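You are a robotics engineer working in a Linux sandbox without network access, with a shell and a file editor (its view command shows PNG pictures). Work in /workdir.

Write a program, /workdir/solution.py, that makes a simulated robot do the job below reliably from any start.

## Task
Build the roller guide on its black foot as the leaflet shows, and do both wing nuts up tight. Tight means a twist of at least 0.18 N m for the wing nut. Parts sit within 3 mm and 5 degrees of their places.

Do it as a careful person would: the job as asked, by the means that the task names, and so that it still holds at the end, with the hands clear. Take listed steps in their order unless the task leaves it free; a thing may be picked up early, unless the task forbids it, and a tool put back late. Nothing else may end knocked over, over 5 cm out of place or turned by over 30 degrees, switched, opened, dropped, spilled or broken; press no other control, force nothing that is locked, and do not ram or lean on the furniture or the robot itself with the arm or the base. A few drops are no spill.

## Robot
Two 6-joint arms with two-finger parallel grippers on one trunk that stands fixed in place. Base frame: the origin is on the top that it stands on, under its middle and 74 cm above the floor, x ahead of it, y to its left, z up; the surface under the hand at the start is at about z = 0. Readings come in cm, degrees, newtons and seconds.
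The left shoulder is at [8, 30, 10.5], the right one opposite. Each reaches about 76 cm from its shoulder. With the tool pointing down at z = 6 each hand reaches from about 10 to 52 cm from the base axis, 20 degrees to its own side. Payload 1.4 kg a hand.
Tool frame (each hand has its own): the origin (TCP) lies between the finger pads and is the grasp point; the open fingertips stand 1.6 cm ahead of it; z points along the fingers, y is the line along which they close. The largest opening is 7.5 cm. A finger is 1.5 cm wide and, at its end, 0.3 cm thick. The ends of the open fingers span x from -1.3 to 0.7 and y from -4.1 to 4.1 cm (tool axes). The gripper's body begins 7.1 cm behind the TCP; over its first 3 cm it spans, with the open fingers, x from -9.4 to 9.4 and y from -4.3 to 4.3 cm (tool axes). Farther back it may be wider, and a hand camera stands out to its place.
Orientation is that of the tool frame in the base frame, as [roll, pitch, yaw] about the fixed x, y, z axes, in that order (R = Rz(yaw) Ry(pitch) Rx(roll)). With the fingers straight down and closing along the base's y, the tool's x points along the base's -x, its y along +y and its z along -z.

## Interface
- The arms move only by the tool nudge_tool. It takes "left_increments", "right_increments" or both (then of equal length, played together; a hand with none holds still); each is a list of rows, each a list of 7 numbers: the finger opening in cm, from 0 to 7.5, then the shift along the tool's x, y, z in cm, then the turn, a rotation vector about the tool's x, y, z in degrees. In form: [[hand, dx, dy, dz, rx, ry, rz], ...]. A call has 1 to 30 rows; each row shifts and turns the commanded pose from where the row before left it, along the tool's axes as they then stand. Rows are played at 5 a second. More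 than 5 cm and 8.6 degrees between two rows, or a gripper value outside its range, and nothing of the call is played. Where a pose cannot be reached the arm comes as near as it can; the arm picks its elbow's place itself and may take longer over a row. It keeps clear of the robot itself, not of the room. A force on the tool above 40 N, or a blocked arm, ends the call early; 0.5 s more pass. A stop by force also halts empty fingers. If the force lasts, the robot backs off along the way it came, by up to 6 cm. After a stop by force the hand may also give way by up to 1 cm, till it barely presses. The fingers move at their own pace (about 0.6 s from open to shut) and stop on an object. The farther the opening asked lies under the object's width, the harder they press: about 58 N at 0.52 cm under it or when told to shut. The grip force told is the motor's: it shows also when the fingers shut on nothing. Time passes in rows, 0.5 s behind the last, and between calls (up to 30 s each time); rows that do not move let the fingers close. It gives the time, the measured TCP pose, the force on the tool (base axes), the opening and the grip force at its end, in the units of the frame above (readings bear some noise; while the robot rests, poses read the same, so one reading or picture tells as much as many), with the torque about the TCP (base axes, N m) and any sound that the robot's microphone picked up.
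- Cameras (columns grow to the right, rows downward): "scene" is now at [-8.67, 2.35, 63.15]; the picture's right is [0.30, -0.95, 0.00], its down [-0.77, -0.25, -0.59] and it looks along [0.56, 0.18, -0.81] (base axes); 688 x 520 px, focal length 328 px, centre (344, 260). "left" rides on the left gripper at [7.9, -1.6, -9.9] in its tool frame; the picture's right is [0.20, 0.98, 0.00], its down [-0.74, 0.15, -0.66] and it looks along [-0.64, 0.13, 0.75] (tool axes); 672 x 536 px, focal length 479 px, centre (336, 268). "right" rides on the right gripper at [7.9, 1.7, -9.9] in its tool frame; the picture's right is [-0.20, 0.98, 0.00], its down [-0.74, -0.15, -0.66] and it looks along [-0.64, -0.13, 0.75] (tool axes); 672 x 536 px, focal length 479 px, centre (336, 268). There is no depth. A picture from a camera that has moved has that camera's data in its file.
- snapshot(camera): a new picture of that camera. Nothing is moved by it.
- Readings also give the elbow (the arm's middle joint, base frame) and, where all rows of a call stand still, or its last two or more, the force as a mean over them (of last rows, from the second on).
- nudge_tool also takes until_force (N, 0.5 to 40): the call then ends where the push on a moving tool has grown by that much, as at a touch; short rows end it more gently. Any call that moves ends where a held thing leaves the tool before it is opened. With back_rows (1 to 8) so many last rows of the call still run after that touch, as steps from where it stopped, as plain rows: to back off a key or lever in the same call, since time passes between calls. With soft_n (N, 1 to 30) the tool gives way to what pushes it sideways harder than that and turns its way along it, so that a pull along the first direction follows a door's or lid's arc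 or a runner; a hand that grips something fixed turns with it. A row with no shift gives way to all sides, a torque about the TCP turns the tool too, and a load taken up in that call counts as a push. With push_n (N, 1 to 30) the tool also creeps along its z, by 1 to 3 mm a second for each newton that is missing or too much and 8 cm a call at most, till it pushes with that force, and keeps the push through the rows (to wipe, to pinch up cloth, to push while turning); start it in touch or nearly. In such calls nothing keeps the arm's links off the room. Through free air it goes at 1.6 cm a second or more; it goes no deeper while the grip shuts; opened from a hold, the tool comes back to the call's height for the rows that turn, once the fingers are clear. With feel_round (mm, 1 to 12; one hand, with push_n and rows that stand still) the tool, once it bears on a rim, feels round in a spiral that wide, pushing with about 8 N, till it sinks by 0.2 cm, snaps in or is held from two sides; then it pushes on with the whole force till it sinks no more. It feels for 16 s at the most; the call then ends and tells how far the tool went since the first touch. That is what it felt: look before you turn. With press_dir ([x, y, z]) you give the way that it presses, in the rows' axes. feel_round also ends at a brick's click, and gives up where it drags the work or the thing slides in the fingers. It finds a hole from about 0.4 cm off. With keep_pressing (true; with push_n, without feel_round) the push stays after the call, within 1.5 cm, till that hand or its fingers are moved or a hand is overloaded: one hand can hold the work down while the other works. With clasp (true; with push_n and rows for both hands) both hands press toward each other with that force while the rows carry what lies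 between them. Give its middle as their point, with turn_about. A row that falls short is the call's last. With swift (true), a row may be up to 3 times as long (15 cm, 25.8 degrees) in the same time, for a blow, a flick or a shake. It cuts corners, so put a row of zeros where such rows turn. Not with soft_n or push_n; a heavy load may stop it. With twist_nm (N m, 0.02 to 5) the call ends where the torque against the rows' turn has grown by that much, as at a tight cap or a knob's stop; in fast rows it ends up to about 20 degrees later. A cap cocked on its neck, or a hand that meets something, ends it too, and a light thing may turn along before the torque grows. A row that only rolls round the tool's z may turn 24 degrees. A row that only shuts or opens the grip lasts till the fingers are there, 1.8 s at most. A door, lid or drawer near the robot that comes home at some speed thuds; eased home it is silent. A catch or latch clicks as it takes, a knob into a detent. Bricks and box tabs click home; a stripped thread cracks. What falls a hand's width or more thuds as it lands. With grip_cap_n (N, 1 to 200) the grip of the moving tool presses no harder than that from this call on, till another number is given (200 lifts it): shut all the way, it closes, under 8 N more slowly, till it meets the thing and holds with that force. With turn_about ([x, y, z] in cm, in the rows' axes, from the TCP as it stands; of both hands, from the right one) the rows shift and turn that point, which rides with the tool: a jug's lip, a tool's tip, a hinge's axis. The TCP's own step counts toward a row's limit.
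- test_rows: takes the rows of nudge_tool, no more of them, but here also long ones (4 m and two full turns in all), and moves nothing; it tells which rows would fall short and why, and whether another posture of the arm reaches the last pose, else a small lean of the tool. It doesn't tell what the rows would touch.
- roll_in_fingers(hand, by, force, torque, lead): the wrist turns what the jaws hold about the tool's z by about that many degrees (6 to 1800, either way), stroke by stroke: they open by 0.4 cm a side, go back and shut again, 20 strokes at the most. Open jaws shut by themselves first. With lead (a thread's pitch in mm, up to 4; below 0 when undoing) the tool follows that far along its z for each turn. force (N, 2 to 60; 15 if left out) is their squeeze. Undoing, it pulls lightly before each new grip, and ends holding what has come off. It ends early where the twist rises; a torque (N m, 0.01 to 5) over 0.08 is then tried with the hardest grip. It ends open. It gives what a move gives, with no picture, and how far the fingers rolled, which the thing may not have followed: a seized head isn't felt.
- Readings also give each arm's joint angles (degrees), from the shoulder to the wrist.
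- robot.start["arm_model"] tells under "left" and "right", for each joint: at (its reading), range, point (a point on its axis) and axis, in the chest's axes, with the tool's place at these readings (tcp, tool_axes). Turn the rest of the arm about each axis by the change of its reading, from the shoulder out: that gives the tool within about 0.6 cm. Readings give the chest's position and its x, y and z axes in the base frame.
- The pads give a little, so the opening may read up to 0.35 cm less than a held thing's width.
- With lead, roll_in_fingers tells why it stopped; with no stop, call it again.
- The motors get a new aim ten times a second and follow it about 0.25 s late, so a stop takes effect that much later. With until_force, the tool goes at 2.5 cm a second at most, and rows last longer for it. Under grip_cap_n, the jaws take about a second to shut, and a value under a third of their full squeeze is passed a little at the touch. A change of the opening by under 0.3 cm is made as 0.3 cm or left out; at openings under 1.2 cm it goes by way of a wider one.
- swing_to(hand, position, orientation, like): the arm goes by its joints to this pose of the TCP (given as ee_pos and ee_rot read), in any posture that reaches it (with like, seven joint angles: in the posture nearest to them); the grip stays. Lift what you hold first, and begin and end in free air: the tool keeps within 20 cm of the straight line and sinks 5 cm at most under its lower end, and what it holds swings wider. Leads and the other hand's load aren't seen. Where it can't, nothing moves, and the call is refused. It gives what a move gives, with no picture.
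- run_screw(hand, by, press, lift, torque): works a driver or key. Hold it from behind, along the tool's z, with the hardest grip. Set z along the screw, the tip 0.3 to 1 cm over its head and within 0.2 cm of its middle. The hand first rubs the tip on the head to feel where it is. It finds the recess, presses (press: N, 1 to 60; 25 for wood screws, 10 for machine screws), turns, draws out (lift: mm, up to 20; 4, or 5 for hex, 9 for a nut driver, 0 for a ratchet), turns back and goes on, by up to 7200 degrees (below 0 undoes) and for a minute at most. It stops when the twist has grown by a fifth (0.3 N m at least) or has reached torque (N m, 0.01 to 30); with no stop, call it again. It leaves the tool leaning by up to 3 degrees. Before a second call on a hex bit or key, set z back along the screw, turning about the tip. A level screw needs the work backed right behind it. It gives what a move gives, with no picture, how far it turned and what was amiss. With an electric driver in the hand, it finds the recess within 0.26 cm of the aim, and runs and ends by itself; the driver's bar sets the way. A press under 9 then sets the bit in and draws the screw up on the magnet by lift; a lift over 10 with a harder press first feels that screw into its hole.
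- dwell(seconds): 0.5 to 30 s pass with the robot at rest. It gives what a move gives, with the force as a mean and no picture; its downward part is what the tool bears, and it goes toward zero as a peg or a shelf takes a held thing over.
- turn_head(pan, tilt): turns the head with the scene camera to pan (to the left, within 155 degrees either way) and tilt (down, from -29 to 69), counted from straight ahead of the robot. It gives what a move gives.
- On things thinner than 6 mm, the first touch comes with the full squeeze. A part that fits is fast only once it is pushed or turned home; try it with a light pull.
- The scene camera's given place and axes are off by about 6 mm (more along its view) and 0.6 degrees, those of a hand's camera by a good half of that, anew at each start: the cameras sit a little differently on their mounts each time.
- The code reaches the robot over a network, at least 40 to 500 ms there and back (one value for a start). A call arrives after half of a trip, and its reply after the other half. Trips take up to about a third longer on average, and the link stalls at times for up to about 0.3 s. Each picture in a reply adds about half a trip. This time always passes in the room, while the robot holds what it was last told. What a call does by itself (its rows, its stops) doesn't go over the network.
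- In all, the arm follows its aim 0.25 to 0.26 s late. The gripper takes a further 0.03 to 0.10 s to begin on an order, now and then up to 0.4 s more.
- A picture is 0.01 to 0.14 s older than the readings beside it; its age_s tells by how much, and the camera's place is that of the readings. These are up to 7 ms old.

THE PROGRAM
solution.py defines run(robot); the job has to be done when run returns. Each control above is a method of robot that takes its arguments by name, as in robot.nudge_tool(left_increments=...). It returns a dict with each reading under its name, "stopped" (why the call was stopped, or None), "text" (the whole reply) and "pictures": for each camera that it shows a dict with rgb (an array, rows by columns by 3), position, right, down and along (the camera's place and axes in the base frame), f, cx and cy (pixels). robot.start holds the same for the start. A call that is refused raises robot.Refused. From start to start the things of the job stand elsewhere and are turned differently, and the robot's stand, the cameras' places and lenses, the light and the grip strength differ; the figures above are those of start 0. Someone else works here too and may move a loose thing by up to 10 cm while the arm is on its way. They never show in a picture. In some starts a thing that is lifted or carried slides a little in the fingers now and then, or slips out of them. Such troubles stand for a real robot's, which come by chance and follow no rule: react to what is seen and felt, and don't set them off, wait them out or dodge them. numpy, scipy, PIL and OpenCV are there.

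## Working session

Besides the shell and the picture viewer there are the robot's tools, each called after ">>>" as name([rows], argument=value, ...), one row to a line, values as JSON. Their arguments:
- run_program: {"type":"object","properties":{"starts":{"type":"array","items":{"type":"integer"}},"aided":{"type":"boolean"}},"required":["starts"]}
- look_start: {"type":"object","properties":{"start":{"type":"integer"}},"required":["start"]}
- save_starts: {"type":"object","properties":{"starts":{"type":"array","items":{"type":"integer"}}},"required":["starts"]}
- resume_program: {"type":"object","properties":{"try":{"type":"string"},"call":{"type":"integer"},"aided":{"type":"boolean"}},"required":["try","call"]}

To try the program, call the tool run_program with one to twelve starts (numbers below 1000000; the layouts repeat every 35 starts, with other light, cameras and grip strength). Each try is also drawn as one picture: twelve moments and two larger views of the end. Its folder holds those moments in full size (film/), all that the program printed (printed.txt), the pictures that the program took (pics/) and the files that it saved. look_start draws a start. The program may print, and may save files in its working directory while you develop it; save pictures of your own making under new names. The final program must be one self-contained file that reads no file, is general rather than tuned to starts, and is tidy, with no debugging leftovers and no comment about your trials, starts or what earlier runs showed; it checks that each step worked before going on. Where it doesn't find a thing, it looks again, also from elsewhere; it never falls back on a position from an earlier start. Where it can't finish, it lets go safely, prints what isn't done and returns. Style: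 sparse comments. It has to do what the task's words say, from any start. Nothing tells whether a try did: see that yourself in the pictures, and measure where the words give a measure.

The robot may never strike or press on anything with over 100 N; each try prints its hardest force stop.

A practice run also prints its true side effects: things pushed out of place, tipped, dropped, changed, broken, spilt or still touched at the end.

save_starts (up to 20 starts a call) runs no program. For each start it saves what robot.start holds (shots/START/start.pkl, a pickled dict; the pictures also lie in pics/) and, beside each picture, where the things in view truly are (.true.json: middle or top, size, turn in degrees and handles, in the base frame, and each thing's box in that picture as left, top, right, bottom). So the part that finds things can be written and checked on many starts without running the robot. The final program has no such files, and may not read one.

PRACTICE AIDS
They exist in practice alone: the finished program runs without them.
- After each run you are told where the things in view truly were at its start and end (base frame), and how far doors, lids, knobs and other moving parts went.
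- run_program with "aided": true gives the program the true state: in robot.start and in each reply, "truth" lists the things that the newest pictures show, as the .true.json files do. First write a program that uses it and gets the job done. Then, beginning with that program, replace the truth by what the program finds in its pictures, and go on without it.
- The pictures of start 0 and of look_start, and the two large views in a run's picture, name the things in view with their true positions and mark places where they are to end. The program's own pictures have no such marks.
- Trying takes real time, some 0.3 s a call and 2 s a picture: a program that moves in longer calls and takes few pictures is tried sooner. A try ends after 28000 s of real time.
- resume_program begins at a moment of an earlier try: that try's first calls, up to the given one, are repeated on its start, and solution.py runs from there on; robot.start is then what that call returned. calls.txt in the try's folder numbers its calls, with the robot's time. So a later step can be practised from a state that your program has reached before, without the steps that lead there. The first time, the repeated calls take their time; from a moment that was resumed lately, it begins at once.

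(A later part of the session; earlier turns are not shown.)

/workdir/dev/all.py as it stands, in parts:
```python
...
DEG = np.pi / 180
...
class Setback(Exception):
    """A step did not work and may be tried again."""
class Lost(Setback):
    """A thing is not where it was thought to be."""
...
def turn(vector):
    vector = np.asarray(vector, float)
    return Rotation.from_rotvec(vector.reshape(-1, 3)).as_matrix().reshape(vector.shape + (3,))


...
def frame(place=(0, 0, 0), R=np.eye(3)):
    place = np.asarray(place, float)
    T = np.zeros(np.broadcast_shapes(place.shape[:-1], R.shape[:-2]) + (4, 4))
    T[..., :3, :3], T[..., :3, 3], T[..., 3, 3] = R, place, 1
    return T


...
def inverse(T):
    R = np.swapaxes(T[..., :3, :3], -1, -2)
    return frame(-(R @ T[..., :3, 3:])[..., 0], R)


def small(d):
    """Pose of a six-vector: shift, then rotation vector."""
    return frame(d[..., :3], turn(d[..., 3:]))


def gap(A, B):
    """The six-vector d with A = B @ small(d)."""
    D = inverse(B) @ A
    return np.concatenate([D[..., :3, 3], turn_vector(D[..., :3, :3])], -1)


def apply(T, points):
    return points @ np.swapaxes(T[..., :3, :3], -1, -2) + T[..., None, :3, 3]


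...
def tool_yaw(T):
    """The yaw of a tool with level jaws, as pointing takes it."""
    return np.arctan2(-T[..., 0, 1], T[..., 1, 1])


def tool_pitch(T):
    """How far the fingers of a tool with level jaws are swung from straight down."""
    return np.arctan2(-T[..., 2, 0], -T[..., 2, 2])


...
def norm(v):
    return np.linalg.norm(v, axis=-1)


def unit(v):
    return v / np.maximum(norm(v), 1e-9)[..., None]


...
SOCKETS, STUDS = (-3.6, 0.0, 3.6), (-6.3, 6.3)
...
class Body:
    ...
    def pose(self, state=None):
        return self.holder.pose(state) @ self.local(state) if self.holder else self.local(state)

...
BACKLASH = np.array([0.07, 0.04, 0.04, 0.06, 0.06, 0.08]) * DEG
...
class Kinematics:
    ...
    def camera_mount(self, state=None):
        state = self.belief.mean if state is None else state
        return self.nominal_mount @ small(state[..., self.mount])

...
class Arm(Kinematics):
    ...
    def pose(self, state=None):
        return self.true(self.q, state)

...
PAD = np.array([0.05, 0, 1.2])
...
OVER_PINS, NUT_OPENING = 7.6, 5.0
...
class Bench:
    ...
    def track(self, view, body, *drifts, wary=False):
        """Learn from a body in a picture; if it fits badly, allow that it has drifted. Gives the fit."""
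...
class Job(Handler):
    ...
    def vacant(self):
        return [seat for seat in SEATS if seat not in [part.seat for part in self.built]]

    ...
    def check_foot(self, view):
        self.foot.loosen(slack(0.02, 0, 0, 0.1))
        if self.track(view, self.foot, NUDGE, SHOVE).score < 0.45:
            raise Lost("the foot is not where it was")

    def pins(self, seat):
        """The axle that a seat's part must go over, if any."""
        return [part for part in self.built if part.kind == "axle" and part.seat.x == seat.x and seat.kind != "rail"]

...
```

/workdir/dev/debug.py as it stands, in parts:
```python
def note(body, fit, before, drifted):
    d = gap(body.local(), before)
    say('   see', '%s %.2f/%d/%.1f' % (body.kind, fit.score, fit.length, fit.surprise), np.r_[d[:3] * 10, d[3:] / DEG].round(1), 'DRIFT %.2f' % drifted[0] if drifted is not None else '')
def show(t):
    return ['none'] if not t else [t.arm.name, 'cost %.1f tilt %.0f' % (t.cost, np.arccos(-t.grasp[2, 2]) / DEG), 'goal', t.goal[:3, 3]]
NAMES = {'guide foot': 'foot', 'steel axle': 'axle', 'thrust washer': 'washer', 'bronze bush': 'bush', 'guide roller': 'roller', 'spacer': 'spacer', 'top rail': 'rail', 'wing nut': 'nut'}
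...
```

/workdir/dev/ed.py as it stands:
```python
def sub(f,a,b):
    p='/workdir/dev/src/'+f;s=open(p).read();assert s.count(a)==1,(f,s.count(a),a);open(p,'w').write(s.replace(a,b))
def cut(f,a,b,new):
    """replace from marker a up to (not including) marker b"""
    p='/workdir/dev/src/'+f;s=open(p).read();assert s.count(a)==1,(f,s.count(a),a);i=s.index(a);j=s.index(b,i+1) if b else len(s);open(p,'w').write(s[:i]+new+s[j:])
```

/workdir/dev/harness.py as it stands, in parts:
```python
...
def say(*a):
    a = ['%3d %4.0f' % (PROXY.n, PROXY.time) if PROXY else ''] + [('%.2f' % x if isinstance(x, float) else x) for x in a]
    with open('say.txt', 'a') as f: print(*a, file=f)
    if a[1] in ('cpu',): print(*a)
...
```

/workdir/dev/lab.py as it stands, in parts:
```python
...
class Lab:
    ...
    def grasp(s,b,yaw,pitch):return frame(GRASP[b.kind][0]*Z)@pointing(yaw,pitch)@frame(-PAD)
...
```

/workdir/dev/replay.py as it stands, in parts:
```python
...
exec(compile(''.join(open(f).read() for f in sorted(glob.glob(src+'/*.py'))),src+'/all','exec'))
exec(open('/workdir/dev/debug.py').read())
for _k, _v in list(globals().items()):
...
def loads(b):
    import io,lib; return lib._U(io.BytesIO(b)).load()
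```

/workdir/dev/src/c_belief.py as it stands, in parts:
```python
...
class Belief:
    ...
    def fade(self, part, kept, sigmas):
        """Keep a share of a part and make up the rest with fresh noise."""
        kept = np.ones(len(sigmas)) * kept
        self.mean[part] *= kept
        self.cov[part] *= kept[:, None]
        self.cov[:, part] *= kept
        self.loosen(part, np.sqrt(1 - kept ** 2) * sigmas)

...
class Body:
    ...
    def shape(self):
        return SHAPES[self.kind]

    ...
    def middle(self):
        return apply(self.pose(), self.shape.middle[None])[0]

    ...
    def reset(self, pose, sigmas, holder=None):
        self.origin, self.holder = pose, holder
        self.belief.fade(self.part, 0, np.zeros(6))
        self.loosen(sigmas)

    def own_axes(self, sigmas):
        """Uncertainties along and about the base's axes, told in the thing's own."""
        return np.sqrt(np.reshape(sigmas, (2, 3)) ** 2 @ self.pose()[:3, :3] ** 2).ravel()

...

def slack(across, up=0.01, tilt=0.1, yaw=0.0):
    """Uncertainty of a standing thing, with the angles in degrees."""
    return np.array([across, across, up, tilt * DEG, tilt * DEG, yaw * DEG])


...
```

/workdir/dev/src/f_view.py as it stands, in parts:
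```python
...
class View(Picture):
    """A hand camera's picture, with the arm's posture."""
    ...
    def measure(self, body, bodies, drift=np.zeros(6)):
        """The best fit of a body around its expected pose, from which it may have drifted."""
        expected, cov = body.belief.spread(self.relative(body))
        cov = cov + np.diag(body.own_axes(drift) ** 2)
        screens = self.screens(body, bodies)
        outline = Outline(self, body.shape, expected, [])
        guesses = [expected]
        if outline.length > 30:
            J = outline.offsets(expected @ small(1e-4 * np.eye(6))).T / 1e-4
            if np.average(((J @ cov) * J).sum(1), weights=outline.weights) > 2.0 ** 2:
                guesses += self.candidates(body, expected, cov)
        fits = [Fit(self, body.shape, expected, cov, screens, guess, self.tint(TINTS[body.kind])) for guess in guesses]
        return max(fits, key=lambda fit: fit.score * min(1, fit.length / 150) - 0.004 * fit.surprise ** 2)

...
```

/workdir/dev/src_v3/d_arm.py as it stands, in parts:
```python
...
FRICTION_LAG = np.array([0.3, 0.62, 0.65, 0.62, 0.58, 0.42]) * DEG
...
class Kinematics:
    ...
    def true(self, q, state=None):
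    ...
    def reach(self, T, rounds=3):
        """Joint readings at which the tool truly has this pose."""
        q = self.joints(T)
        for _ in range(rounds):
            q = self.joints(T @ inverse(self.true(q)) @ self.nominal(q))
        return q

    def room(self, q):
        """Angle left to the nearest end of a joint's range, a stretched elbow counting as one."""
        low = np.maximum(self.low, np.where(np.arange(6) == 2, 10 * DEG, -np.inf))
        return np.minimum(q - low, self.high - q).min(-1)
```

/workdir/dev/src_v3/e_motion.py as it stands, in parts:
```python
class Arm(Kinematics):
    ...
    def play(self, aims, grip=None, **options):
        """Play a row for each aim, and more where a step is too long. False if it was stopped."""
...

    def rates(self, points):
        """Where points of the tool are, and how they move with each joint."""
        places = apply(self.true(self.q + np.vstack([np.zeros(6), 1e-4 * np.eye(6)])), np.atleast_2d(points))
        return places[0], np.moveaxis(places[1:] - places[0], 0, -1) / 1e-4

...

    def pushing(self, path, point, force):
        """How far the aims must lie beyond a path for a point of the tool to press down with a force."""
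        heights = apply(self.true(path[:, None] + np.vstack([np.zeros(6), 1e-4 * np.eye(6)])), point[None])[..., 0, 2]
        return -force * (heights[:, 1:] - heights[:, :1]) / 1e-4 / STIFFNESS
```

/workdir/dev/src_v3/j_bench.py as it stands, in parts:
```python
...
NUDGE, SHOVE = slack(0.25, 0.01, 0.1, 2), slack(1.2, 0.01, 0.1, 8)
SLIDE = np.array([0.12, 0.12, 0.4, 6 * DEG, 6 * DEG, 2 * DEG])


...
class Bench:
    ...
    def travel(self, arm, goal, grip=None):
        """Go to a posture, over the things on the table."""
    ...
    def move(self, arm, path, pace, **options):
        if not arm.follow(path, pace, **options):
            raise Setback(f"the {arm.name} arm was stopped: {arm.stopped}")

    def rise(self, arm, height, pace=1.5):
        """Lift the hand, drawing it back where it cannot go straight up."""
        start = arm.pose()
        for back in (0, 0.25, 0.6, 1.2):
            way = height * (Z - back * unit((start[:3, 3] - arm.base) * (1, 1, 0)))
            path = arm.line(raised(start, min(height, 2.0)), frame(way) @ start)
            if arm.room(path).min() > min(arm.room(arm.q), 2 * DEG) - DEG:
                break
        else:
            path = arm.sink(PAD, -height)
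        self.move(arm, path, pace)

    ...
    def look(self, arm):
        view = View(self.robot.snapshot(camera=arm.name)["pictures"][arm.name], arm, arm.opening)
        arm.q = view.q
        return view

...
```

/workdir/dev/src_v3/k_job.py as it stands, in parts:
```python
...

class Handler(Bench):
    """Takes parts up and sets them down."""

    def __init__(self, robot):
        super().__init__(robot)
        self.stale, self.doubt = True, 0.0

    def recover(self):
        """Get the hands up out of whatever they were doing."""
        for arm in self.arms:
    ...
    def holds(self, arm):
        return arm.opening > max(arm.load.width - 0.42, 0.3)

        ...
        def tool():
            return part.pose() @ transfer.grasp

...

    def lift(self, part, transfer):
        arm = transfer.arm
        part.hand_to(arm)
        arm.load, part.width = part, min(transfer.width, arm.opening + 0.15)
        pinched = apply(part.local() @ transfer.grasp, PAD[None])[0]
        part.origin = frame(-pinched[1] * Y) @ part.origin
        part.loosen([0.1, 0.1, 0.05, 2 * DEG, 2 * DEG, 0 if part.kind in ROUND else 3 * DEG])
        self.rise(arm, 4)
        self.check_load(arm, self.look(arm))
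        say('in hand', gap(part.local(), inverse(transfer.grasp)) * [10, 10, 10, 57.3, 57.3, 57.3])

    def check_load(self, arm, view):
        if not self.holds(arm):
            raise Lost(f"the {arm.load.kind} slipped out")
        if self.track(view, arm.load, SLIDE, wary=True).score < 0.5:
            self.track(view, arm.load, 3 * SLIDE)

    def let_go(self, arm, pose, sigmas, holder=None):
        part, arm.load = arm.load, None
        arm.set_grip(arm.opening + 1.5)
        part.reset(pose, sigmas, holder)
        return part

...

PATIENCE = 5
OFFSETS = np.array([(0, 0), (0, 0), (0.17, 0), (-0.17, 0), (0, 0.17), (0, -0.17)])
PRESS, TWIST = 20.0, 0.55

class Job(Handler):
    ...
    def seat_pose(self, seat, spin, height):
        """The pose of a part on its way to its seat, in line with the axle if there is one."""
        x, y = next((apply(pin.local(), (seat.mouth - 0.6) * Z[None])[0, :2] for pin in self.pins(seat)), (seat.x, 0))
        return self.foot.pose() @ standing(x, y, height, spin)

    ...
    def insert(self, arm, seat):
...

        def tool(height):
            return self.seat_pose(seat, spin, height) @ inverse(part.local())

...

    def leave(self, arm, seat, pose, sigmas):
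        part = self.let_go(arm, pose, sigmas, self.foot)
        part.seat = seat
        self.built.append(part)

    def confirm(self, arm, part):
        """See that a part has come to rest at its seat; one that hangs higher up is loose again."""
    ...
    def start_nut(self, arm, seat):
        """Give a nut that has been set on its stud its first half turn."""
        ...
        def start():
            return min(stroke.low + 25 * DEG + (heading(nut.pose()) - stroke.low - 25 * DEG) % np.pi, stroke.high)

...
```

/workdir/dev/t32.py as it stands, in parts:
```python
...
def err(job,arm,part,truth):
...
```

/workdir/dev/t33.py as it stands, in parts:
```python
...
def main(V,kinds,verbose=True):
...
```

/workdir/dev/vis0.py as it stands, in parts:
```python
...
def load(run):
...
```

```bash
cd /workdir/dev; cat t32.py; cat > t38.py <<'E'
from t32 import *
for s in sys.argv[1:]:
  for rec in pickle.load(open(f'/tmp/ins_022_start{s}.pkl','rb')):
    out=[]
    for l in rec['looks'][:3]:
        job,arm=loads(l['state']); T=arm.pose()
        c=[t for t in l['truth'] if NAMES.get(t['name'])==rec['kind']]
        if not c: continue
        t=min(c,key=lambda t:norm(np.array(t['centre'])-T[:3,3]))
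        p=apply(inverse(T),np.array([t['centre']]))[0]
        out.append('%s tilt %s (hand %.0f)'%((p*10).round(0),t['tilt'],tool_pitch(T)/DEG))
    print(s,rec['n'],rec['kind'],*out,sep=' | ')
E
export OMP_NUM_THREADS=1; SRC=/workdir/dev/src_v3 python t38.py 4 10 21
```

```text
from replay import *
import replay
replay.say=lambda *a:None
def err(job,arm,part,truth):
    f=[t for t in truth if t['name']=='guide foot']
    if not f: return
    F=nearest_twin(standing(*f[0]['centre'][:2],0,f[0]['yaw']*DEG),job.foot.pose())
    P=inverse(job.foot.pose())@part.pose(); e=apply(P,part.shape.middle[None])[0]
    c=[(norm(apply(inverse(F),np.array([t['centre']]))[0]-e),apply(inverse(F),np.array([t['centre']]))[0],t['tilt']) for t in truth if NAMES.get(t['name'])==part.kind]
    if not c: return
    d,p,tilt=min(c,key=lambda x:x[0])
    yaw=tool_yaw(inverse(job.foot.pose())@arm.pose())
    return np.r_[10*(e-p)@turn(yaw*Z),tilt,lean(P)/DEG]
if __name__=='__main__':
  rows={}
  for f in sorted(glob.glob('/tmp/ins_*.pkl')):
    for rec in pickle.load(open(f,'rb')):
        ls=rec['looks']
        if len(ls)<4 or ls[2]['caller']!='check': continue
        job,arm=loads(ls[3]['state']); part=arm.load
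        arm.q=arm.joints(Picture(dict(ls[2]['data'],rgb=rgb(ls[2]['file']))).pose@inverse(arm.nominal_mount))
        e=err(job,arm,part,ls[2]['truth'])
        if e is not None:
            rows.setdefault(rec['kind'],[]).append(e); print(f[12:-4],rec['n'],rec['kind'],len(ls),'pitch %.0f'%(tool_pitch(arm.pose())/DEG),e.round(1)) if norm(e[:2])>1.3 or len(ls)>5 else 0
  for k,v in rows.items(): print(k,len(v),np.mean(v,0).round(2),np.std(v,0).round(2))
4 | 31 | axle | [ 5.  8. 22.] tilt 0 (hand 5) | [ 6.  7. 21.] tilt 1 (hand 4) | [ 7.  7. 21.] tilt 1 (hand 5)
4 | 49 | axle | [ 7.  8. 23.] tilt 1 (hand 5) | [11. -0. 21.] tilt 1 (hand 4) | [ 9. -1. 21.] tilt 1 (hand 5)
4 | 68 | axle | [ 7.  7. 20.] tilt 0 (hand 10) | [ 7.  6. 19.] tilt 1 (hand 8) | [ 7.  6. 19.] tilt 1 (hand 9)
4 | 86 | washer | [ 8.  7. 10.] tilt 1 (hand -1) | [8. 7. 9.] tilt 2 (hand -2) | [ 9.  6. 10.] tilt 2 (hand -2)
4 | 104 | washer | [ 7.  9. 11.] tilt 2 (hand -1) | [9. 6. 9.] tilt 2 (hand -3) | [9. 5. 8.] tilt 3 (hand -3)
4 | 122 | washer | [ 6. 11.  9.] tilt 4 (hand -1) | [9. 5. 8.] tilt 4 (hand -3) | [10.  5.  7.] tilt 3 (hand -3)
4 | 143 | bush | [18.  4.  6.] tilt 1 (hand -11) | [14.  6.  4.] tilt 5 (hand -6) | [16.  4.  5.] tilt 1 (hand -11)
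4 | 162 | bush | [12. -6. 12.] tilt 1 (hand -1) | [13. -4. 11.] tilt 2 (hand -2) | [14. -3. 11.] tilt 1 (hand -1)
4 | 181 | bush | [12. -2. 12.] tilt 1 (hand -1) | [12. -0. 12.] tilt 2 (hand -2) | [13.  0. 12.] tilt 1 (hand -1)
4 | 199 | roller | [ 9. -7.  8.] tilt 1 (hand -1) | [13.  4.  7.] tilt 1 (hand -1) | [12.  5.  7.] tilt 1 (hand -1)
4 | 217 | roller | [  8. -10.   8.] tilt 1 (hand 4) | [13.  5.  9.] tilt 1 (hand 4) | [13.  5.  9.] tilt 0 (hand 5)
4 | 250 | roller | [4. 8. 6.] tilt 0 (hand 40) | [ 3. 13. 15.] tilt 1 (hand 41) | [ 1. 12. 10.] tilt 1 (hand 40)
4 | 332 | spacer | [13. -4. 14.] tilt 1 (hand -1) | [13.  5. 13.] tilt 2 (hand -1) | [13.  6. 13.] tilt 1 (hand -1)
4 | 350 | spacer | [11. -5. 11.] tilt 1 (hand -1) | [14.  2. 10.] tilt 1 (hand -2) | [13.  2. 10.] tilt 1 (hand -1)
4 | 369 | rail
4 | 391 | rail | [  5. -11.  18.] tilt 1 (hand -0)
10 | 30 | axle | [ 8. -4. 20.] tilt 1 (hand 11) | [ 3. -5. 19.] tilt 1 (hand 11) | [ 1. -5. 20.] tilt 1 (hand 10)
10 | 53 | axle | [ 7. -4. 16.] tilt 0 (hand 15) | [ 7. -3. 15.] tilt 2 (hand 17) | [ 6. -4. 15.] tilt 0 (hand 15)
10 | 102 | axle | [ 6. -5. 14.] tilt 0 (hand 19) | [ 7. -4. 11.] tilt 3 (hand 22) | [ 6. -4. 12.] tilt 2 (hand 21)
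10 | 133 | washer | [ 3. -2. 10.] tilt 4 (hand -1) | [2. 4. 8.] tilt 3 (hand -3) | [2. 4. 7.] tilt 5 (hand 5)
10 | 165 | washer | [ 2. -4. 11.] tilt 2 (hand -1) | [ 3.  5. 10.] tilt 2 (hand -3) | [5. 4. 9.] tilt 2 (hand -2)
10 | 183 | washer | [ 5. -2. 11.] tilt 4 (hand -1) | [-4. -5.  8.] tilt 3 (hand -3) | [-4. -6.  7.] tilt 3 (hand -3)
10 | 202 | bush | [3. 1. 9.] tilt 0 (hand -1) | [-3. -7.  9.] tilt 1 (hand -0) | [-2. -7.  9.] tilt 1 (hand -1)
10 | 221 | bush | [ 1. -8. 12.] tilt 0 (hand -1) | [ 4. -5. 11.] tilt 1 (hand -1) | [ 4. -5. 12.] tilt 1 (hand -1)
10 | 239 | bush | [ 6. -2.  8.] tilt 0 (hand 9) | [7. 1. 4.] tilt 2 (hand 11) | [7. 0. 5.] tilt 2 (hand 11)
10 | 258 | roller | [ 3. -7. 10.] tilt 0 (hand -1) | [7. 2. 8.] tilt 2 (hand -1) | [6. 1. 8.] tilt 1 (hand -1)
10 | 276 | roller | [ 2. -8.  9.] tilt 0 (hand 5) | [-5. -3. 13.] tilt 2 (hand 5) | [-5. -3. 14.] tilt 0 (hand 7)
10 | 296 | roller | [ 3. -6.  8.] tilt 0 (hand 15) | [-5. -5.  9.] tilt 1 (hand 15) | [-5. -5.  8.] tilt 1 (hand 14)
10 | 316 | spacer | [ 1. -8. 12.] tilt 0 (hand 25) | [ 5. -4. 11.] tilt 1 (hand 24) | [ 4. -3. 11.] tilt 4 (hand 22)
10 | 334 | spacer | [-1. -7. 11.] tilt 0 (hand 25) | [-4. -6. 11.] tilt 3 (hand 24) | [-4. -7. 11.] tilt 4 (hand 22)
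10 | 377 | rail | [ 2. -1. 13.] tilt 1 (hand -0) | [ 0.  2. 11.] tilt 1 (hand -1)
10 | 389 | rail | [ 3.  6. 16.] tilt 1 (hand 9) | [ 1.  5. 15.] tilt 1 (hand 9) | [ 2.  5. 15.] tilt 1 (hand 9)
10 | 413 | nut
21 | 25 | axle | [10.  1. 21.] tilt 0 (hand 10) | [ 4. -7. 22.] tilt 2 (hand 9) | [ 6. -8. 21.] tilt 1 (hand 10)
21 | 66 | axle | [ 7. -1. 21.] tilt 0 (hand 10) | [ 8.  2. 22.] tilt 0 (hand 10) | [ 7.  2. 22.] tilt 1 (hand 9)
21 | 86 | axle | [10. -0. 21.] tilt 1 (hand 15) | [ 9.  4. 21.] tilt 0 (hand 16) | [ 9.  3. 21.] tilt 1 (hand 15)
21 | 104 | washer | [ 3. -2.  8.] tilt 1 (hand -0) | [ 1. -6.  8.] tilt 3 (hand -3) | [ 1. -6.  8.] tilt 3 (hand -3)
21 | 125 | washer | [4. 1. 8.] tilt 1 (hand 9) | [ 2. -4.  8.] tilt 3 (hand 7) | [ 1. -4.  8.] tilt 2 (hand 8)
21 | 144 | washer | [ 4. -0.  9.] tilt 1 (hand -1) | [-1. -4.  9.] tilt 2 (hand -3) | [-1. -4.  8.] tilt 2 (hand -3)
21 | 163 | bush | [-1.  4. 10.] tilt 1 (hand -5) | [-1. -4.  9.] tilt 2 (hand -8) | [-0. -4.  9.] tilt 1 (hand -7)
21 | 185 | bush | [ 2. -3. 11.] tilt 0 (hand -0) | [ 4.  1. 10.] tilt 2 (hand -2) | [ 4.  1. 11.] tilt 1 (hand 1)
21 | 219 | bush | [ 3. -1. 10.] tilt 91 (hand 39) | [-1. -3.  9.] tilt 179 (hand -50) | [-0. -5. 10.] tilt 179 (hand -49)
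```

```bash
cd /workdir; awk '$1>=360 && $1<=400' runs/022_start4/say.txt | cut -c1-150; python - <<'E'
import pickle
L=pickle.load(open('/workdir/runs/022_start4/log.pkl','rb'))
for d in L[366:396]:
    t=[(x['centre'],x['tilt'],x['yaw']) for x in d.get('truth') or [] if x['name']=='top rail']
    print(d['n'],d['call'],d.get('time'),d.get('left_ee_pos'),d.get('left_width'),d.get('left_grasp_force'),d.get('stopped'),d.get('sound'),t, len(d['kw'].get('left_increments',[])))
E
awk '$1>=368 && $1<=395' runs/022_start10/say.txt | cut -c1-150
```

```text
362  537    see foot 0.89/1121/1.0 [ 0.2 -0.1  0.  -0.   0.   0. ] 
362  537    see spacer 0.91/145/0.6 [-0.1  0.1 -0.  -0.1 -0.2  0. ] 
362  537 TRUE spacer [6.38 0.   3.2 ] tilt 0 yaw 56.0 foot [29.5, 25.0] -171.00
362  537 plan rail [47.173 10.888  0.595] left cost 0.9 tilt nan goal [30.681 24.605  4.838]
364  541    see rail 0.82/1444/0.9 [-0.   0.1 -0.   0.  -0.   0. ] 
364  541 replan left cost 0.9 tilt 0 goal [30.684 24.609  4.838]
366  543    see rail 0.75/1927/4.1 [-0.  -0.2 -0.   0.  -0.   0. ] 
366  543 at grasp [-1.335 -1.574 -2.007]
368  545    see rail 0.76/1921/3.4 [ 0.1 -0.1 -0.   0.  -0.   0. ] 
368  545 at grasp [ 0.36  -0.409 -0.627]
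369  547 shut 3.07 [-2.53  1.1   2.19]
370  549 STOP stopped in row 5 (left hand): the held thing left the tool; the commanded pose is now the 
370  549 SETBACK the left arm was stopped: stopped in row 5 (left hand): the held thing left the tool; the commanded pose is now the measured one
383  569 survey lea(64,22)3.0 foo(31,25)3.0 bus(27,24)3.0 bus(31,25)3.0 rol(34,25)3.0 rol(31,25)3.0 spa(24,24)3.0 rol(27,24)3.0 bus(34,25)3.0 was(27,2
383  569 plan rail [47.399 10.968  0.6  ] left cost 1.7 tilt 0 goal [30.688 24.617  4.839]
386  585    see rail 0.84/1392/1.0 [ 1.5  5.  -0.   0.  -0.  -0.6] 
386  585 replan left cost 0.9 tilt 0 goal [30.715 24.61   4.839]
388  587    see rail 0.78/1960/1.3 [ 0.1 -0.1  0.   0.   0.1 -0. ] 
388  587 at grasp [-0.369 -2.932  1.877]
390  589    see rail 0.76/1922/3.4 [ 0.3 -0.2 -0.   0.  -0.   0. ] 
390  589 at grasp [-1.17   0.041 -1.618]
391  591 shut 3.07 [-0.7  -0.22  2.17]
393  592    see rail 0.85/1603/0.9 [ 0.4 -0.3 -0.4 -0.2  0.3  0. ] 
393  592 in hand [ 1.474 -0.237 -1.847 -0.039  0.144  0.005]
394  598 STOP stopped in row 19 (left hand): the held thing left the tool; the commanded pose is now the
394  598 SETBACK the left arm was stopped: stopped in row 19 (left hand): the held thing left the tool; the commanded pose is now the measured one
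366 snapshot None None None None None None [([46.1, 11.4, 0.6], 0, -90.0)] 0
367 nudge_tool 545.1 [46.18, 10.33, 2.54] 4.58 0.0 None None [([46.1, 11.4, 0.6], 0, -90.0)] 6
368 snapshot None None None None None None [([46.1, 11.4, 0.6], 0, -90.0)] 0
369 nudge_tool 546.8 [46.16, 10.35, 2.49] 3.07 50.1 None None [([46.0, 11.4, 0.6], 0, -90.0)] 1
370 nudge_tool 548.6 [46.17, 10.37, 6.15] 0.0 39.3 stopped in row 5 (left hand): the held thing left the tool; the commanded pose is now the measured one None [([45.7, 11.6, 0.6], 0, -90.0)] 5
371 swing_to 549.3 [46.15, 10.36, 6.15] 0.0 38.6 None None [([45.7, 11.6, 0.6], 0, -90.0)] 0
372 nudge_tool 550.3 [46.16, 10.34, 6.16] 1.39 0.1 None None [([45.7, 11.6, 0.6], 0, -90.0)] 1
373 nudge_tool 551.9 [46.08, 10.38, 9.79] 1.39 0.0 None None [([45.7, 11.6, 0.6], 0, -90.0)] 5
374 nudge_tool 556.3 [20.37, 37.14, 28.03] 1.39 0.0 None None [([45.7, 11.6, 0.6], 0, -90.0)] 19
375 nudge_tool 560.7 [-8.63, 61.29, 21.27] 1.39 0.0 None None [([45.7, 11.6, 0.6], 0, -90.0)] 19
376 turn_head 562.6 [-8.63, 61.29, 21.28] 1.39 0.1 None None [([45.7, 11.6, 0.6], 0, -90.0)] 0
377 snapshot None None None None None None [([45.7, 11.6, 0.6], 0, -90.0)] 0
378 turn_head 564.3 [-8.64, 61.3, 21.28] 1.39 0.0 None None [([45.7, 11.6, 0.6], 0, -90.0)] 0
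379 snapshot None None None None None None [([45.7, 11.6, 0.6], 0, -90.0)] 0
380 turn_head 566.5 [-8.65, 61.31, 21.28] 1.39 0.0 None None [([45.7, 11.6, 0.6], 0, -90.0)] 0
381 snapshot None None None None None None [([45.7, 11.6, 0.6], 0, -90.0)] 0
382 turn_head 569.4 [-8.66, 61.32, 21.29] 1.39 0.0 None None [([45.7, 11.6, 0.6], 0, -90.0)] 0
383 snapshot None None None None None None [([45.7, 11.6, 0.6], 0, -90.0)] 0
384 nudge_tool 580.6 [35.58, 56.45, 17.59] 4.61 0.0 None None [([45.7, 11.6, 0.6], 0, -90.0)] 17
385 nudge_tool 584.8 [45.98, 10.05, 7.9] 4.61 0.1 None None [([45.7, 11.6, 0.6], 0, -90.0)] 17
386 snapshot None None None None None None [([45.7, 11.6, 0.6], 0, -90.0)] 0
387 nudge_tool 587.2 [45.56, 10.44, 2.28] 4.61 0.2 None None [([45.7, 11.6, 0.6], 0, -90.0)] 7
388 snapshot None None None None None None [([45.7, 11.6, 0.6], 0, -90.0)] 0
389 nudge_tool 589.3 [45.89, 10.43, 2.65] 4.61 0.0 None None [([45.7, 11.6, 0.6], 0, -90.0)] 6
390 snapshot None None None None None None [([45.7, 11.6, 0.6], 0, -90.0)] 0
391 nudge_tool 591.0 [45.89, 10.44, 2.65] 3.07 50.6 None None [([45.7, 11.6, 0.6], 0, -90.0)] 1
392 nudge_tool 592.5 [45.76, 10.57, 6.21] 3.07 50.1 None None [([45.7, 11.6, 4.1], 1, -90.0)] 5
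393 snapshot None None None None None None [([45.7, 11.6, 4.1], 1, -90.0)] 0
394 nudge_tool 597.8 [29.52, 24.76, 10.72] 0.0 39.0 stopped in row 19 (left hand): the held thing left the tool; the commanded pose is now the measured one None [([28.7, 29.8, 1.5], 136, 9.0)] 19
395 swing_to 598.6 [29.52, 24.75, 10.72] 0.0 38.6 None None [([28.7, 29.8, 1.5], 136, 9.0)] 0
368  582    see foot 0.91/964/4.1 [ 0.5  0.7 -0.  -0.  -0.  -0.7] 
370  584    see foot 0.92/1220/3.1 [ 0.5 -0.1 -0.   0.  -0.  -0.1] 
372  586    see foot 0.95/1084/2.0 [-0.4  0.2  0.  -0.  -0.  -0.1] 
374  592    see rail 0.83/1320/1.9 [ 0.5  0.1 -0.   0.  -0.  -0. ] 
374  592 replan right cost 1.5 tilt 0 goal [35.5 -5.   0. ]
376  596    see rail 0.82/1967/4.7 [ 0.  -0.2 -0.   0.   0.   0. ] 
376  596 at grasp [ 0.942 -1.352  1.05 ]
377  598 shut 3.06 [-0.13 -0.16  1.28]
379  599    see rail 0.83/1584/1.1 [-0.5 -0.2  0.5 -0.7  0.1  0.2] 
379  599 in hand [-2.963 -0.108  2.636 -0.266  0.705  0.231]
381  604    see rail 0.84/1583/1.1 [-0.  -0.   0.  -0.2 -0.  -0. ] 
382  607 set down [35.442 -4.991 -0.115] [2.7 1.9 4.7]
384  610 plan rail [35.442 -4.991  0.6  ] right cost 0.9 tilt 10 goal [19.746 10.416  4.806]
386  611    see rail 0.86/1367/1.9 [-0.3 -2.7 -0.   0.  -0.  -0.2] 
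386  611 replan right cost 0.9 tilt 10 goal [19.973 10.181  4.81 ]
388  614    see rail 0.81/1679/2.8 [ 0.2  0.2 -0.  -0.   0.  -0. ] 
388  614 at grasp [ 0.186  0.209 -0.579]
389  616 shut 3.06 [ 0.02 -0.37  2.62]
391  617    see rail 0.85/1639/1.0 [-0.3  0.2 -0.3  1.5  0.3  0.1] 
391  617 in hand [-1.134  0.211 -0.724  1.356  0.397 -0.049]
393  621    see rail 0.84/1615/2.0 [ 0.2 -0.1  0.2 -0.4 -0.1 -0. ] 
393  621    see foot 0.98/280/1.3 [ 0.1 -0.2 -0.  -0.  -0.   0. ] 
393  621    miss [ 1.8  0.9 83.8 -0.2  0.1]
395  623    see rail 0.84/1454/1.2 [ 0.1 -0.   0.1 -0.1 -0.1 -0. ] 
395  623    see foot 0.97/514/1.7 [-0.1  0.2  0.  -0.  -0.   0. ] 
395  623    miss [ 1.7  0.7 69.9 -0.4 -0. ]
```

```bash
cd /workdir/dev; cp -r src src_v4; python - <<'E'
from ed import *
cut('c_belief.py','    def own_axes(self, sigmas):','def slack(','''    def noise(self, sigmas):
        """The covariance of shifts and turns that are told in the holder's axes, one by one or as rows."""
        local = self.local()
        pivot = frame(PAD if isinstance(self.holder, Kinematics) else local[:3, 3])
        rows = np.diag(sigmas) if np.ndim(sigmas) == 1 else sigmas
        root = gap(pivot @ small(1e-3 * rows) @ inverse(pivot) @ local, local) / 1e-3
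        return root.T @ root

    def loosen(self, sigmas):
        self.belief.cov[self.part, self.part] += self.noise(sigmas)


''')
sub('f_view.py','cov = cov + np.diag(body.own_axes(drift) ** 2)','cov = cov + body.noise(drift)')
E
cat > t39.py <<'E'
"""in-hand estimator variants on run 022 records, with the present code"""
from t33 import *
import t33
def evaluate(rec,variant,datas):
    job,part,transfer=loads(rec['state']); arm=transfer.arm
    pads=frame(PAD)
    miss=gap(part.pose()@transfer.grasp@pads,arm.pose()@pads)*(1,0,1,0,1,0)
    held=pads@small(miss)@inverse(transfer.grasp@pads)
    sight=unit(apply(held,part.shape.middle[None])[0]-arm.camera_mount()[:3,3])
    s,y,dep,roll,pitch=variant
    part.reset(held,np.vstack([np.diag([s,y,s,roll*DEG,pitch*DEG,roll*DEG]),np.r_[dep*sight*(1,0,1),0,0,0]]),arm); arm.load=part
    seat=job.vacant()[0]; sc=[]
    for k,(l,data) in enumerate(zip(rec['looks'],datas)):
        v=View(data,arm,l['opening']); job.belief.fade(arm.lash,np.exp(-np.abs(v.q-arm.q)/(3*DEG)),BACKLASH); arm.q=v.q
        sc.append(job.track(v,part).score)
        if k==0:
            for pin in job.pins(seat): pin.loosen(slack(0.01,0,0.8))
        else:
            job.check_foot(v)
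            for pin in job.pins(seat): job.track(v,pin)
    return np.r_[err(job,arm,part,l['truth']),sc[-1]]
t33.evaluate=evaluate
if __name__=='__main__': main({'a':(.06,.03,.0,.5,1.3),'b':(.06,.03,.1,.5,1.3),'c':(.06,.03,.2,.5,1.3),'d':(.06,.06,.15,1,1.5)},sys.argv[1].split(','),len(sys.argv)>2)
E
export OMP_NUM_THREADS=1; (time python t39.py axle,washer,nut,rail v > /tmp/a.txt) & python t39.py bush,roller,spacer v > /tmp/b.txt; wait; grep '^(' /tmp/a.txt /tmp/b.txt
```

```text
/tmp/a.txt:('axle', 'a') 34 mean [ 0.77  0.2  -0.52] rms [1.59 0.4  0.86] tilt 0.8
/tmp/a.txt:('axle', 'b') 34 mean [ 0.64  0.19 -0.51] rms [1.22 0.37 0.71] tilt 0.6
/tmp/a.txt:('axle', 'c') 34 mean [ 0.6   0.19 -0.56] rms [1.05 0.36 0.71] tilt 0.5
/tmp/a.txt:('axle', 'd') 34 mean [ 0.73  0.21 -0.57] rms [1.26 0.39 0.76] tilt 0.7
/tmp/a.txt:('rail', 'a') 6 mean [-0.74 -0.33  0.35] rms [1.26 0.51 0.67] tilt 0.6
/tmp/a.txt:('rail', 'b') 6 mean [-0.76 -0.32  0.39] rms [1.26 0.5  0.67] tilt 0.5
/tmp/a.txt:('rail', 'c') 6 mean [-0.75 -0.32  0.38] rms [1.25 0.5  0.65] tilt 0.5
/tmp/a.txt:('rail', 'd') 6 mean [-0.69 -0.32  0.34] rms [1.25 0.51 0.65] tilt 0.7
/tmp/a.txt:('washer', 'a') 35 mean [ 0.52  0.22 -0.83] rms [0.98 0.49 1.13] tilt 1.7
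/tmp/a.txt:('washer', 'b') 35 mean [ 0.14  0.16 -0.35] rms [0.95 0.47 0.8 ] tilt 1.6
/tmp/a.txt:('washer', 'c') 35 mean [-0.35  0.07  0.18] rms [0.98 0.43 0.75] tilt 1.4
/tmp/a.txt:('washer', 'd') 35 mean [-0.25  0.07  0.04] rms [0.95 0.44 0.74] tilt 1.5
/tmp/b.txt:('bush', 'a') 27 mean [ 0.65  0.28 -0.42] rms [1.42 0.49 1.61] tilt 0.7
/tmp/b.txt:('bush', 'b') 27 mean [ 0.56  0.27 -0.35] rms [1.19 0.48 1.36] tilt 0.7
/tmp/b.txt:('bush', 'c') 27 mean [ 0.42  0.26 -0.12] rms [0.84 0.46 0.55] tilt 0.4
/tmp/b.txt:('bush', 'd') 27 mean [ 0.58  0.29 -0.39] rms [1.15 0.51 1.33] tilt 0.8
/tmp/b.txt:('roller', 'a') 21 mean [0.15 0.15 0.12] rms [0.6  0.4  1.14] tilt 0.8
/tmp/b.txt:('roller', 'b') 21 mean [-0.06  0.16  0.23] rms [0.84 0.39 1.33] tilt 0.9
/tmp/b.txt:('roller', 'c') 21 mean [-0.05  0.16  0.23] rms [0.83 0.39 1.33] tilt 0.8
/tmp/b.txt:('roller', 'd') 21 mean [0.16 0.16 0.11] rms [0.62 0.4  1.15] tilt 0.8
/tmp/b.txt:('spacer', 'a') 14 mean [ 0.4   0.12 -0.25] rms [0.55 0.37 0.54] tilt 1.8
/tmp/b.txt:('spacer', 'b') 14 mean [ 0.82  0.16 -0.61] rms [1.05 0.44 0.9 ] tilt 1.6
/tmp/b.txt:('spacer', 'c') 14 mean [ 1.02  0.16 -0.75] rms [1.31 0.44 1.1 ] tilt 1.1
/tmp/b.txt:('spacer', 'd') 14 mean [ 1.03  0.24 -0.78] rms [1.32 0.51 1.18] tilt 1.1
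real	1m31.810s
user	1m27.434s
sys	0m3.418s
```

```bash
cd /workdir/dev; cat /tmp/a.txt /tmp/b.txt | grep -v '^(' | awk -F'|' '{split($3,a," "); if (a[1]>1.5||a[1]<-1.5) print}'
```

```text
_start0   130 washer   2.6 -0.4 -1.1 t4/2.1 0.92 |   2.8 -0.4 -1.2 t4/2.3 0.92 |   2.9 -0.4 -1.3 t4/2.3 0.92 |   3.1 -0.4 -1.5 t4/2.5 0.93
_start10  102 axle     3.5  0.4 -1.8 t2/0.6 0.76 |   2.9  0.3 -1.4 t2/0.3 0.77 |   2.1  0.2 -0.9 t2/0.6 0.75 |   2.8  0.3 -1.3 t2/0.3 0.77
_start17  331 rail    -2.9 -0.7  1.5 t1/0.8 0.83 |  -2.9 -0.7  1.5 t1/0.8 0.83 |  -2.9 -0.7  1.5 t1/0.8 0.82 |  -2.9 -0.7  1.5 t1/0.8 0.83
_start28   62 axle     2.5 -0.2 -1.0 t0/0.8 0.89 |   2.1 -0.3 -0.9 t0/0.4 0.89 |   1.8 -0.3 -0.9 t0/0.4 0.90 |   2.1 -0.3 -0.9 t0/0.5 0.89
_start28  114 washer  -0.7  0.0  0.3 t1/0.3 0.88 |  -1.4 -0.1  0.7 t1/0.4 0.88 |  -1.8 -0.2  1.1 t1/0.5 0.89 |  -1.7 -0.2  1.0 t1/0.5 0.89
_start28  158 washer  -0.7 -0.5  0.4 t2/1.1 0.89 |  -1.2 -0.6  0.8 t2/1.1 0.92 |  -1.7 -0.8  1.3 t2/1.2 0.92 |  -1.6 -0.8  1.2 t2/0.6 0.93
_start32   29 axle     4.2  0.7 -1.6 t1/1.4 0.80 |   3.7  0.6 -1.4 t1/0.8 0.81 |   3.2  0.6 -1.3 t1/0.4 0.81 |   3.7  0.7 -1.4 t1/0.9 0.81
_start33   29 axle     4.9  1.1 -2.5 t1/0.6 0.84 |   2.5  0.7 -1.0 t1/1.9 0.85 |   1.9  0.6 -0.9 t1/0.9 0.85 |   2.4  0.7 -1.0 t1/1.9 0.85
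_start10  202 bush     1.7  0.5 -0.1 t1/1.0 0.21 |   1.7  0.5 -0.1 t1/1.0 0.22 |   1.7  0.5 -0.1 t1/1.0 0.23 |   1.7  0.5 -0.1 t1/1.0 0.23
_start10  334 spacer   0.8  0.6 -0.8 t4/1.9 0.74 |   2.1  0.9 -1.8 t4/1.7 0.88 |   2.7  0.9 -2.2 t4/2.2 0.90 |   2.4  1.0 -2.0 t4/1.5 0.88
_start2   406 spacer   0.2  0.1 -0.5 t1/5.8 0.85 |   1.1  0.0 -1.1 t1/4.8 0.84 |   2.2 -0.0 -1.7 t1/3.6 0.85 |  -0.2  0.3  0.6 t1/1.8 0.95
_start28  378 spacer   0.2  0.4 -0.4 t1/5.4 0.85 |   1.4  0.4 -1.1 t1/4.3 0.89 |   2.2  0.6 -1.6 t1/3.4 0.92 |   0.3  0.3  0.4 t1/1.2 0.84
_start32  232 bush     3.5  0.3 -1.3 t1/0.9 0.77 |   2.9  0.2 -1.1 t1/0.9 0.82 |   2.5  0.2 -0.9 t1/0.9 0.84 |   2.7  0.2 -1.0 t1/0.8 0.83
_start4   250 roller   1.4 -0.4  0.7 t1/1.7 0.85 |  -3.0 -0.2  3.2 t1/1.8 0.84 |  -2.9 -0.2  3.2 t1/1.8 0.84 |   1.4 -0.4  0.7 t1/1.7 0.85
```

```bash
cd /workdir/dev; python - <<'E'
from ed import *
cut('e_motion.py','    def rates(self, points):','    def pushing(','''    def edge_to(self, q, ways=np.array([1, 1, 1, -1, 1, 1])):
        """Bring joints to their places with a run-up, each its own way, so that their lag is known."""
        run_up, lead = ways * DEG, ways * FRICTION_LAG
        return self.play([q - run_up - lead] * 2 + [q - share * run_up + lead for share in (0.6, 0.3, 0.1, 0)])

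    def aim_at(self, points, goals, tolerance):
        """Work the wrist till the shoulder alone would bring points of the tool down on their goals."""
        used = slice(3, 5 if len(points) == 1 else 6)
        for attempt in range(8):
            places, rates = self.rates(self.lowered(self.q, points, goals[0, 2]), points)
            both = np.concatenate([rates, (goals - places)[..., None]], -1)
            both = (both - both[:, :, 1:2] * both[:, 2:] / both[:, 2:, 1:2])[:, :2]
            rates, miss = both[..., :6], both[..., 6]
            say('   aim', miss.ravel() * 10)
            if norm(miss).max() < tolerance * (1 + attempt / 8):
                break
            step = np.zeros(6)
            step[used] = np.linalg.lstsq(np.vstack(rates)[:, used], miss.ravel(), rcond=None)[0]
            step[np.abs(step) * np.linalg.norm(rates, axis=1).max(0) < 0.6 * tolerance] = 0
            self.edge_to(self.q + step.clip(-4 * DEG, 4 * DEG), np.sign(step))

''')
sub('d_arm.py','''        return np.minimum(q - low, self.high - q).min(-1)
''','''        return np.minimum(q - low, self.high - q).min(-1)

    def rates(self, q, points):
        """Where points of the tool are, and how they move with each joint."""
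        places = apply(self.true(q + np.vstack([np.zeros(6), 1e-4 * np.eye(6)])), points)
        return places[0], np.moveaxis(places[1:] - places[0], 0, -1) / 1e-4

    def lowered(self, q, points, height):
        """The posture in which the shoulder alone has brought points of the tool to a height."""
        q = q.copy()
        for _ in range(2):
            places, rates = self.rates(q, points)
            q[1] += (height - places[:, 2].mean()) / rates[:, 2, 1].mean()
        return q
''')
sub('j_bench.py','''            path = arm.sink(PAD, -height)
''','''            path = arm.lowered(arm.q, np.zeros((1, 3)), start[2, 3] + height)
''')
sub('j_bench.py','''SLIDE = np.array([0.12, 0.12, 0.4, 6 * DEG, 6 * DEG, 2 * DEG])
''','')
cut('k_job.py','    def lift(self, part, transfer):','    def let_go(','''    def lift(self, part, transfer):
        """Lift a part, which the pads have centred and set square; how far off the camera it is stays in doubt."""
        arm, pads = transfer.arm, frame(PAD)
        miss = gap(part.pose() @ transfer.grasp @ pads, arm.pose() @ pads) * (1, 0, 1, 0, 1, 0)
        held = pads @ small(miss) @ inverse(transfer.grasp @ pads)
        sight = unit(apply(held, part.shape.middle[None])[0] - arm.nominal_mount[:3, 3]) * (1, 0, 1)
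        part.reset(held, np.vstack([np.diag(PINCHED), np.r_[sight * DEPTH_DOUBT.get(part.kind, 0.18), 0, 0, 0]]), arm)
        arm.load, part.width = part, min(transfer.width, arm.opening + 0.15)
        self.rise(arm, 4)
        self.check_load(arm, self.look(arm))
        say('in hand', gap(part.local(), inverse(transfer.grasp)) * [10, 10, 10, 57.3, 57.3, 57.3])

    def check_load(self, arm, view):
        """Follow a held part, which may have slid down between the pads."""
        if not self.holds(arm):
            raise Lost(f"the {arm.load.kind} slipped out")
        slide = np.vstack([np.diag(SLID), np.r_[arm.pose()[2, :3] * (0.4, 0, 0.4), 0, 0, 0]])
        if self.track(view, arm.load, slide, wary=True).score < 0.5:
            self.track(view, arm.load, np.vstack([2.5 * slide, np.diag(slack(0.05, 0.05, 8, 8))]))

''')
sub('k_job.py','''class Handler(Bench):
''','''PINCHED = np.array([0.06, 0.03, 0.06, 0.6 * DEG, 1.3 * DEG, 0.6 * DEG])
SLID = np.array([0.1, 0.01, 0.1, 0.3 * DEG, 6 * DEG, 0.3 * DEG])
DEPTH_DOUBT = {"spacer": 0.04, "roller": 0.08}


class Handler(Bench):
''')
cut('k_job.py','        def tool(height):\n            return self.seat_pose','    def leave(','''        def holes():
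            return apply(part.local(), spots)

        def place():
            return (inverse(self.seat_pose(seat, spin, 0)) @ part.pose())[:3, 3]

        def hover(height):
            return arm.lowered(arm.reach(self.seat_pose(seat, spin, seat.mouth) @ inverse(part.local())), holes(), height)

        def sink(height, pace):
            self.move(arm, arm.lowered(arm.q, holes(), height), pace)

        def check():
            view = self.look(arm)
            self.check_load(arm, view)
            self.check_foot(view)
            for pin in self.pins(seat):
                self.track(view, pin)
            say('   miss', self.miss(part, seat))

        spots, side = np.outer(STUDS if seat.kind == "rail" else (0,), X), 0
        for pin in self.pins(seat):
            pin.loosen(slack(0.01, 0, 0.8))
        self.travel(arm, arm.reach(self.seat_pose(seat, spin, max(seat.top + 1.8, OVER_PINS)) @ inverse(part.local())))
        for offset in OFFSETS:
            check()
            if place()[2] > seat.top + 4:
                self.move(arm, hover(seat.top + 3.5), 1.5)
            arm.edge_to(hover(seat.top + 1.3))
            check()
            if place()[2] < seat.top + 0.5:
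                continue
            goals = apply(self.seat_pose(seat, spin, seat.mouth), spots)
            arm.aim_at(holes(), goals + np.r_[offset * (side, 1), 0] @ turn(-tool_yaw(arm.pose()) * Z), 0.06)
            sink(max(seat.mouth - 0.9, seat.release), 0.3)
            say('sunk', offset * (side, 1), self.miss(part, seat), arm.force)
            if seat.kind == "nut":
                return self.start_nut(arm, seat)
            if place()[2] < seat.mouth - 0.45:
                sink(seat.release - 0.1, 0.3)
                check()
                if place()[2] < seat.release + 0.4 and norm(place()[:2]) < 0.45:
                    break
            # A part that seems to stop too high is farther out than it seems.
            side = side or (-1 if place()[2] > seat.mouth - 0.08 else 1)
            sink(seat.top + 1.3, 0.8)
        else:
            raise Setback(f"the {part.kind} did not go on")
        self.leave(arm, seat, inverse(self.foot.pose()) @ self.seat_pose(seat, spin, seat.rest),
                   slack(0.06, 0.03, 1.2 if seat.kind == "axle" else 0.5, 0.5 * (seat.kind == "rail")))
        self.rise(arm, 4)
        self.confirm(arm, part)

''')
sub('k_job.py','''OFFSETS = np.array([(0, 0), (0, 0), (0.17, 0), (-0.17, 0), (0, 0.17), (0, -0.17)])
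''','''OFFSETS = 0.17 * np.array([(0, 0), (1, 0), (-1, 0), (2, 0), (0.3, 0.9), (0.3, -0.9), (-2, 0), (0, 0), (1.5, 0.8), (1.5, -0.8)])
''')
sub('debug.py' and 'k_job.py','PATIENCE = 5','PATIENCE = 6')
E
sed -i "s/np.arccos(-t.grasp\[2, 2\])/np.arccos(np.clip(-t.grasp[2, 2], -1, 1))/; s/'DRIFT %.2f' % drifted\[0\]/'DRIFT %.2f' % np.ravel(drifted)[0]/" debug.py
grep -n "paced" src/*.py; python - <<'E'
import pickle,glob
for s in (21,10,17,32,3,33,0):
    L=pickle.load(open(f'/workdir/runs/022_start{s}/log.pkl','rb'))
    k=0
    for d in L:
        keys=[x for x in d if 'out of reach' in x]
        if keys or d.get('stopped'):
            k+=1
            if k<4: print(s,d['n'],d['call'],[(x,d[x]) for x in keys],d.get('stopped'))
E
```

```text
src/e_motion.py:69:    def paced(self, path, pace):
src/e_motion.py:80:        return self.play(self.lead(self.paced(path, pace)), **options)
21 224 nudge_tool [('left hand out of reach, approached as far as the arm can', "row 3 (row 3: the arm would meet the robot's body; short by 0.5 cm and 0.0 degrees)")] None
21 230 nudge_tool [('left hand out of reach, approached as far as the arm can', "row 3 (row 3: the arm would meet the robot's body; short by 0.4 cm and 0.0 degrees)")] None
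21 235 nudge_tool [('left hand out of reach, approached as far as the arm can', "row 3 (row 3: the arm would meet the robot's body; short by 0.4 cm and 0.0 degrees)")] None
10 550 nudge_tool [('right hand out of reach, approached as far as the arm can', "row 18 (row 18: the arm would meet the robot's body; short by 1.0 cm and 4.0 degrees)")] None
10 552 nudge_tool [('right hand out of reach, approached as far as the arm can', "row 1 (row 1: the arm would meet the robot's body; short by 0.4 cm and 2.0 degrees)")] None
10 554 nudge_tool [('right hand out of reach, approached as far as the arm can', "row 1 (row 1: the arm would meet the robot's body; short by 0.4 cm and 2.0 degrees)")] None
17 576 nudge_tool [('left hand out of reach, approached as far as the arm can', "row 4 (row 4: the arm would meet the robot's body; short by 0.0 cm and 4.0 degrees)")] None
17 590 nudge_tool [('left hand out of reach, approached as far as the arm can', "row 3 (row 3: the arm would meet the robot's body; short by 0.0 cm and 3.0 degrees)")] None
17 605 nudge_tool [('left hand out of reach, approached as far as the arm can', "row 2 (row 2: the arm would meet the robot's body; short by 0.0 cm and 3.0 degrees)")] None
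32 235 nudge_tool [] stopped in row 13 (left hand): the arm was blocked; the commanded pose is now the measured one
33 232 nudge_tool [] stopped in row 8 (left hand): the arm was blocked (forearm on something outside); the commanded pose is now the measured one
```

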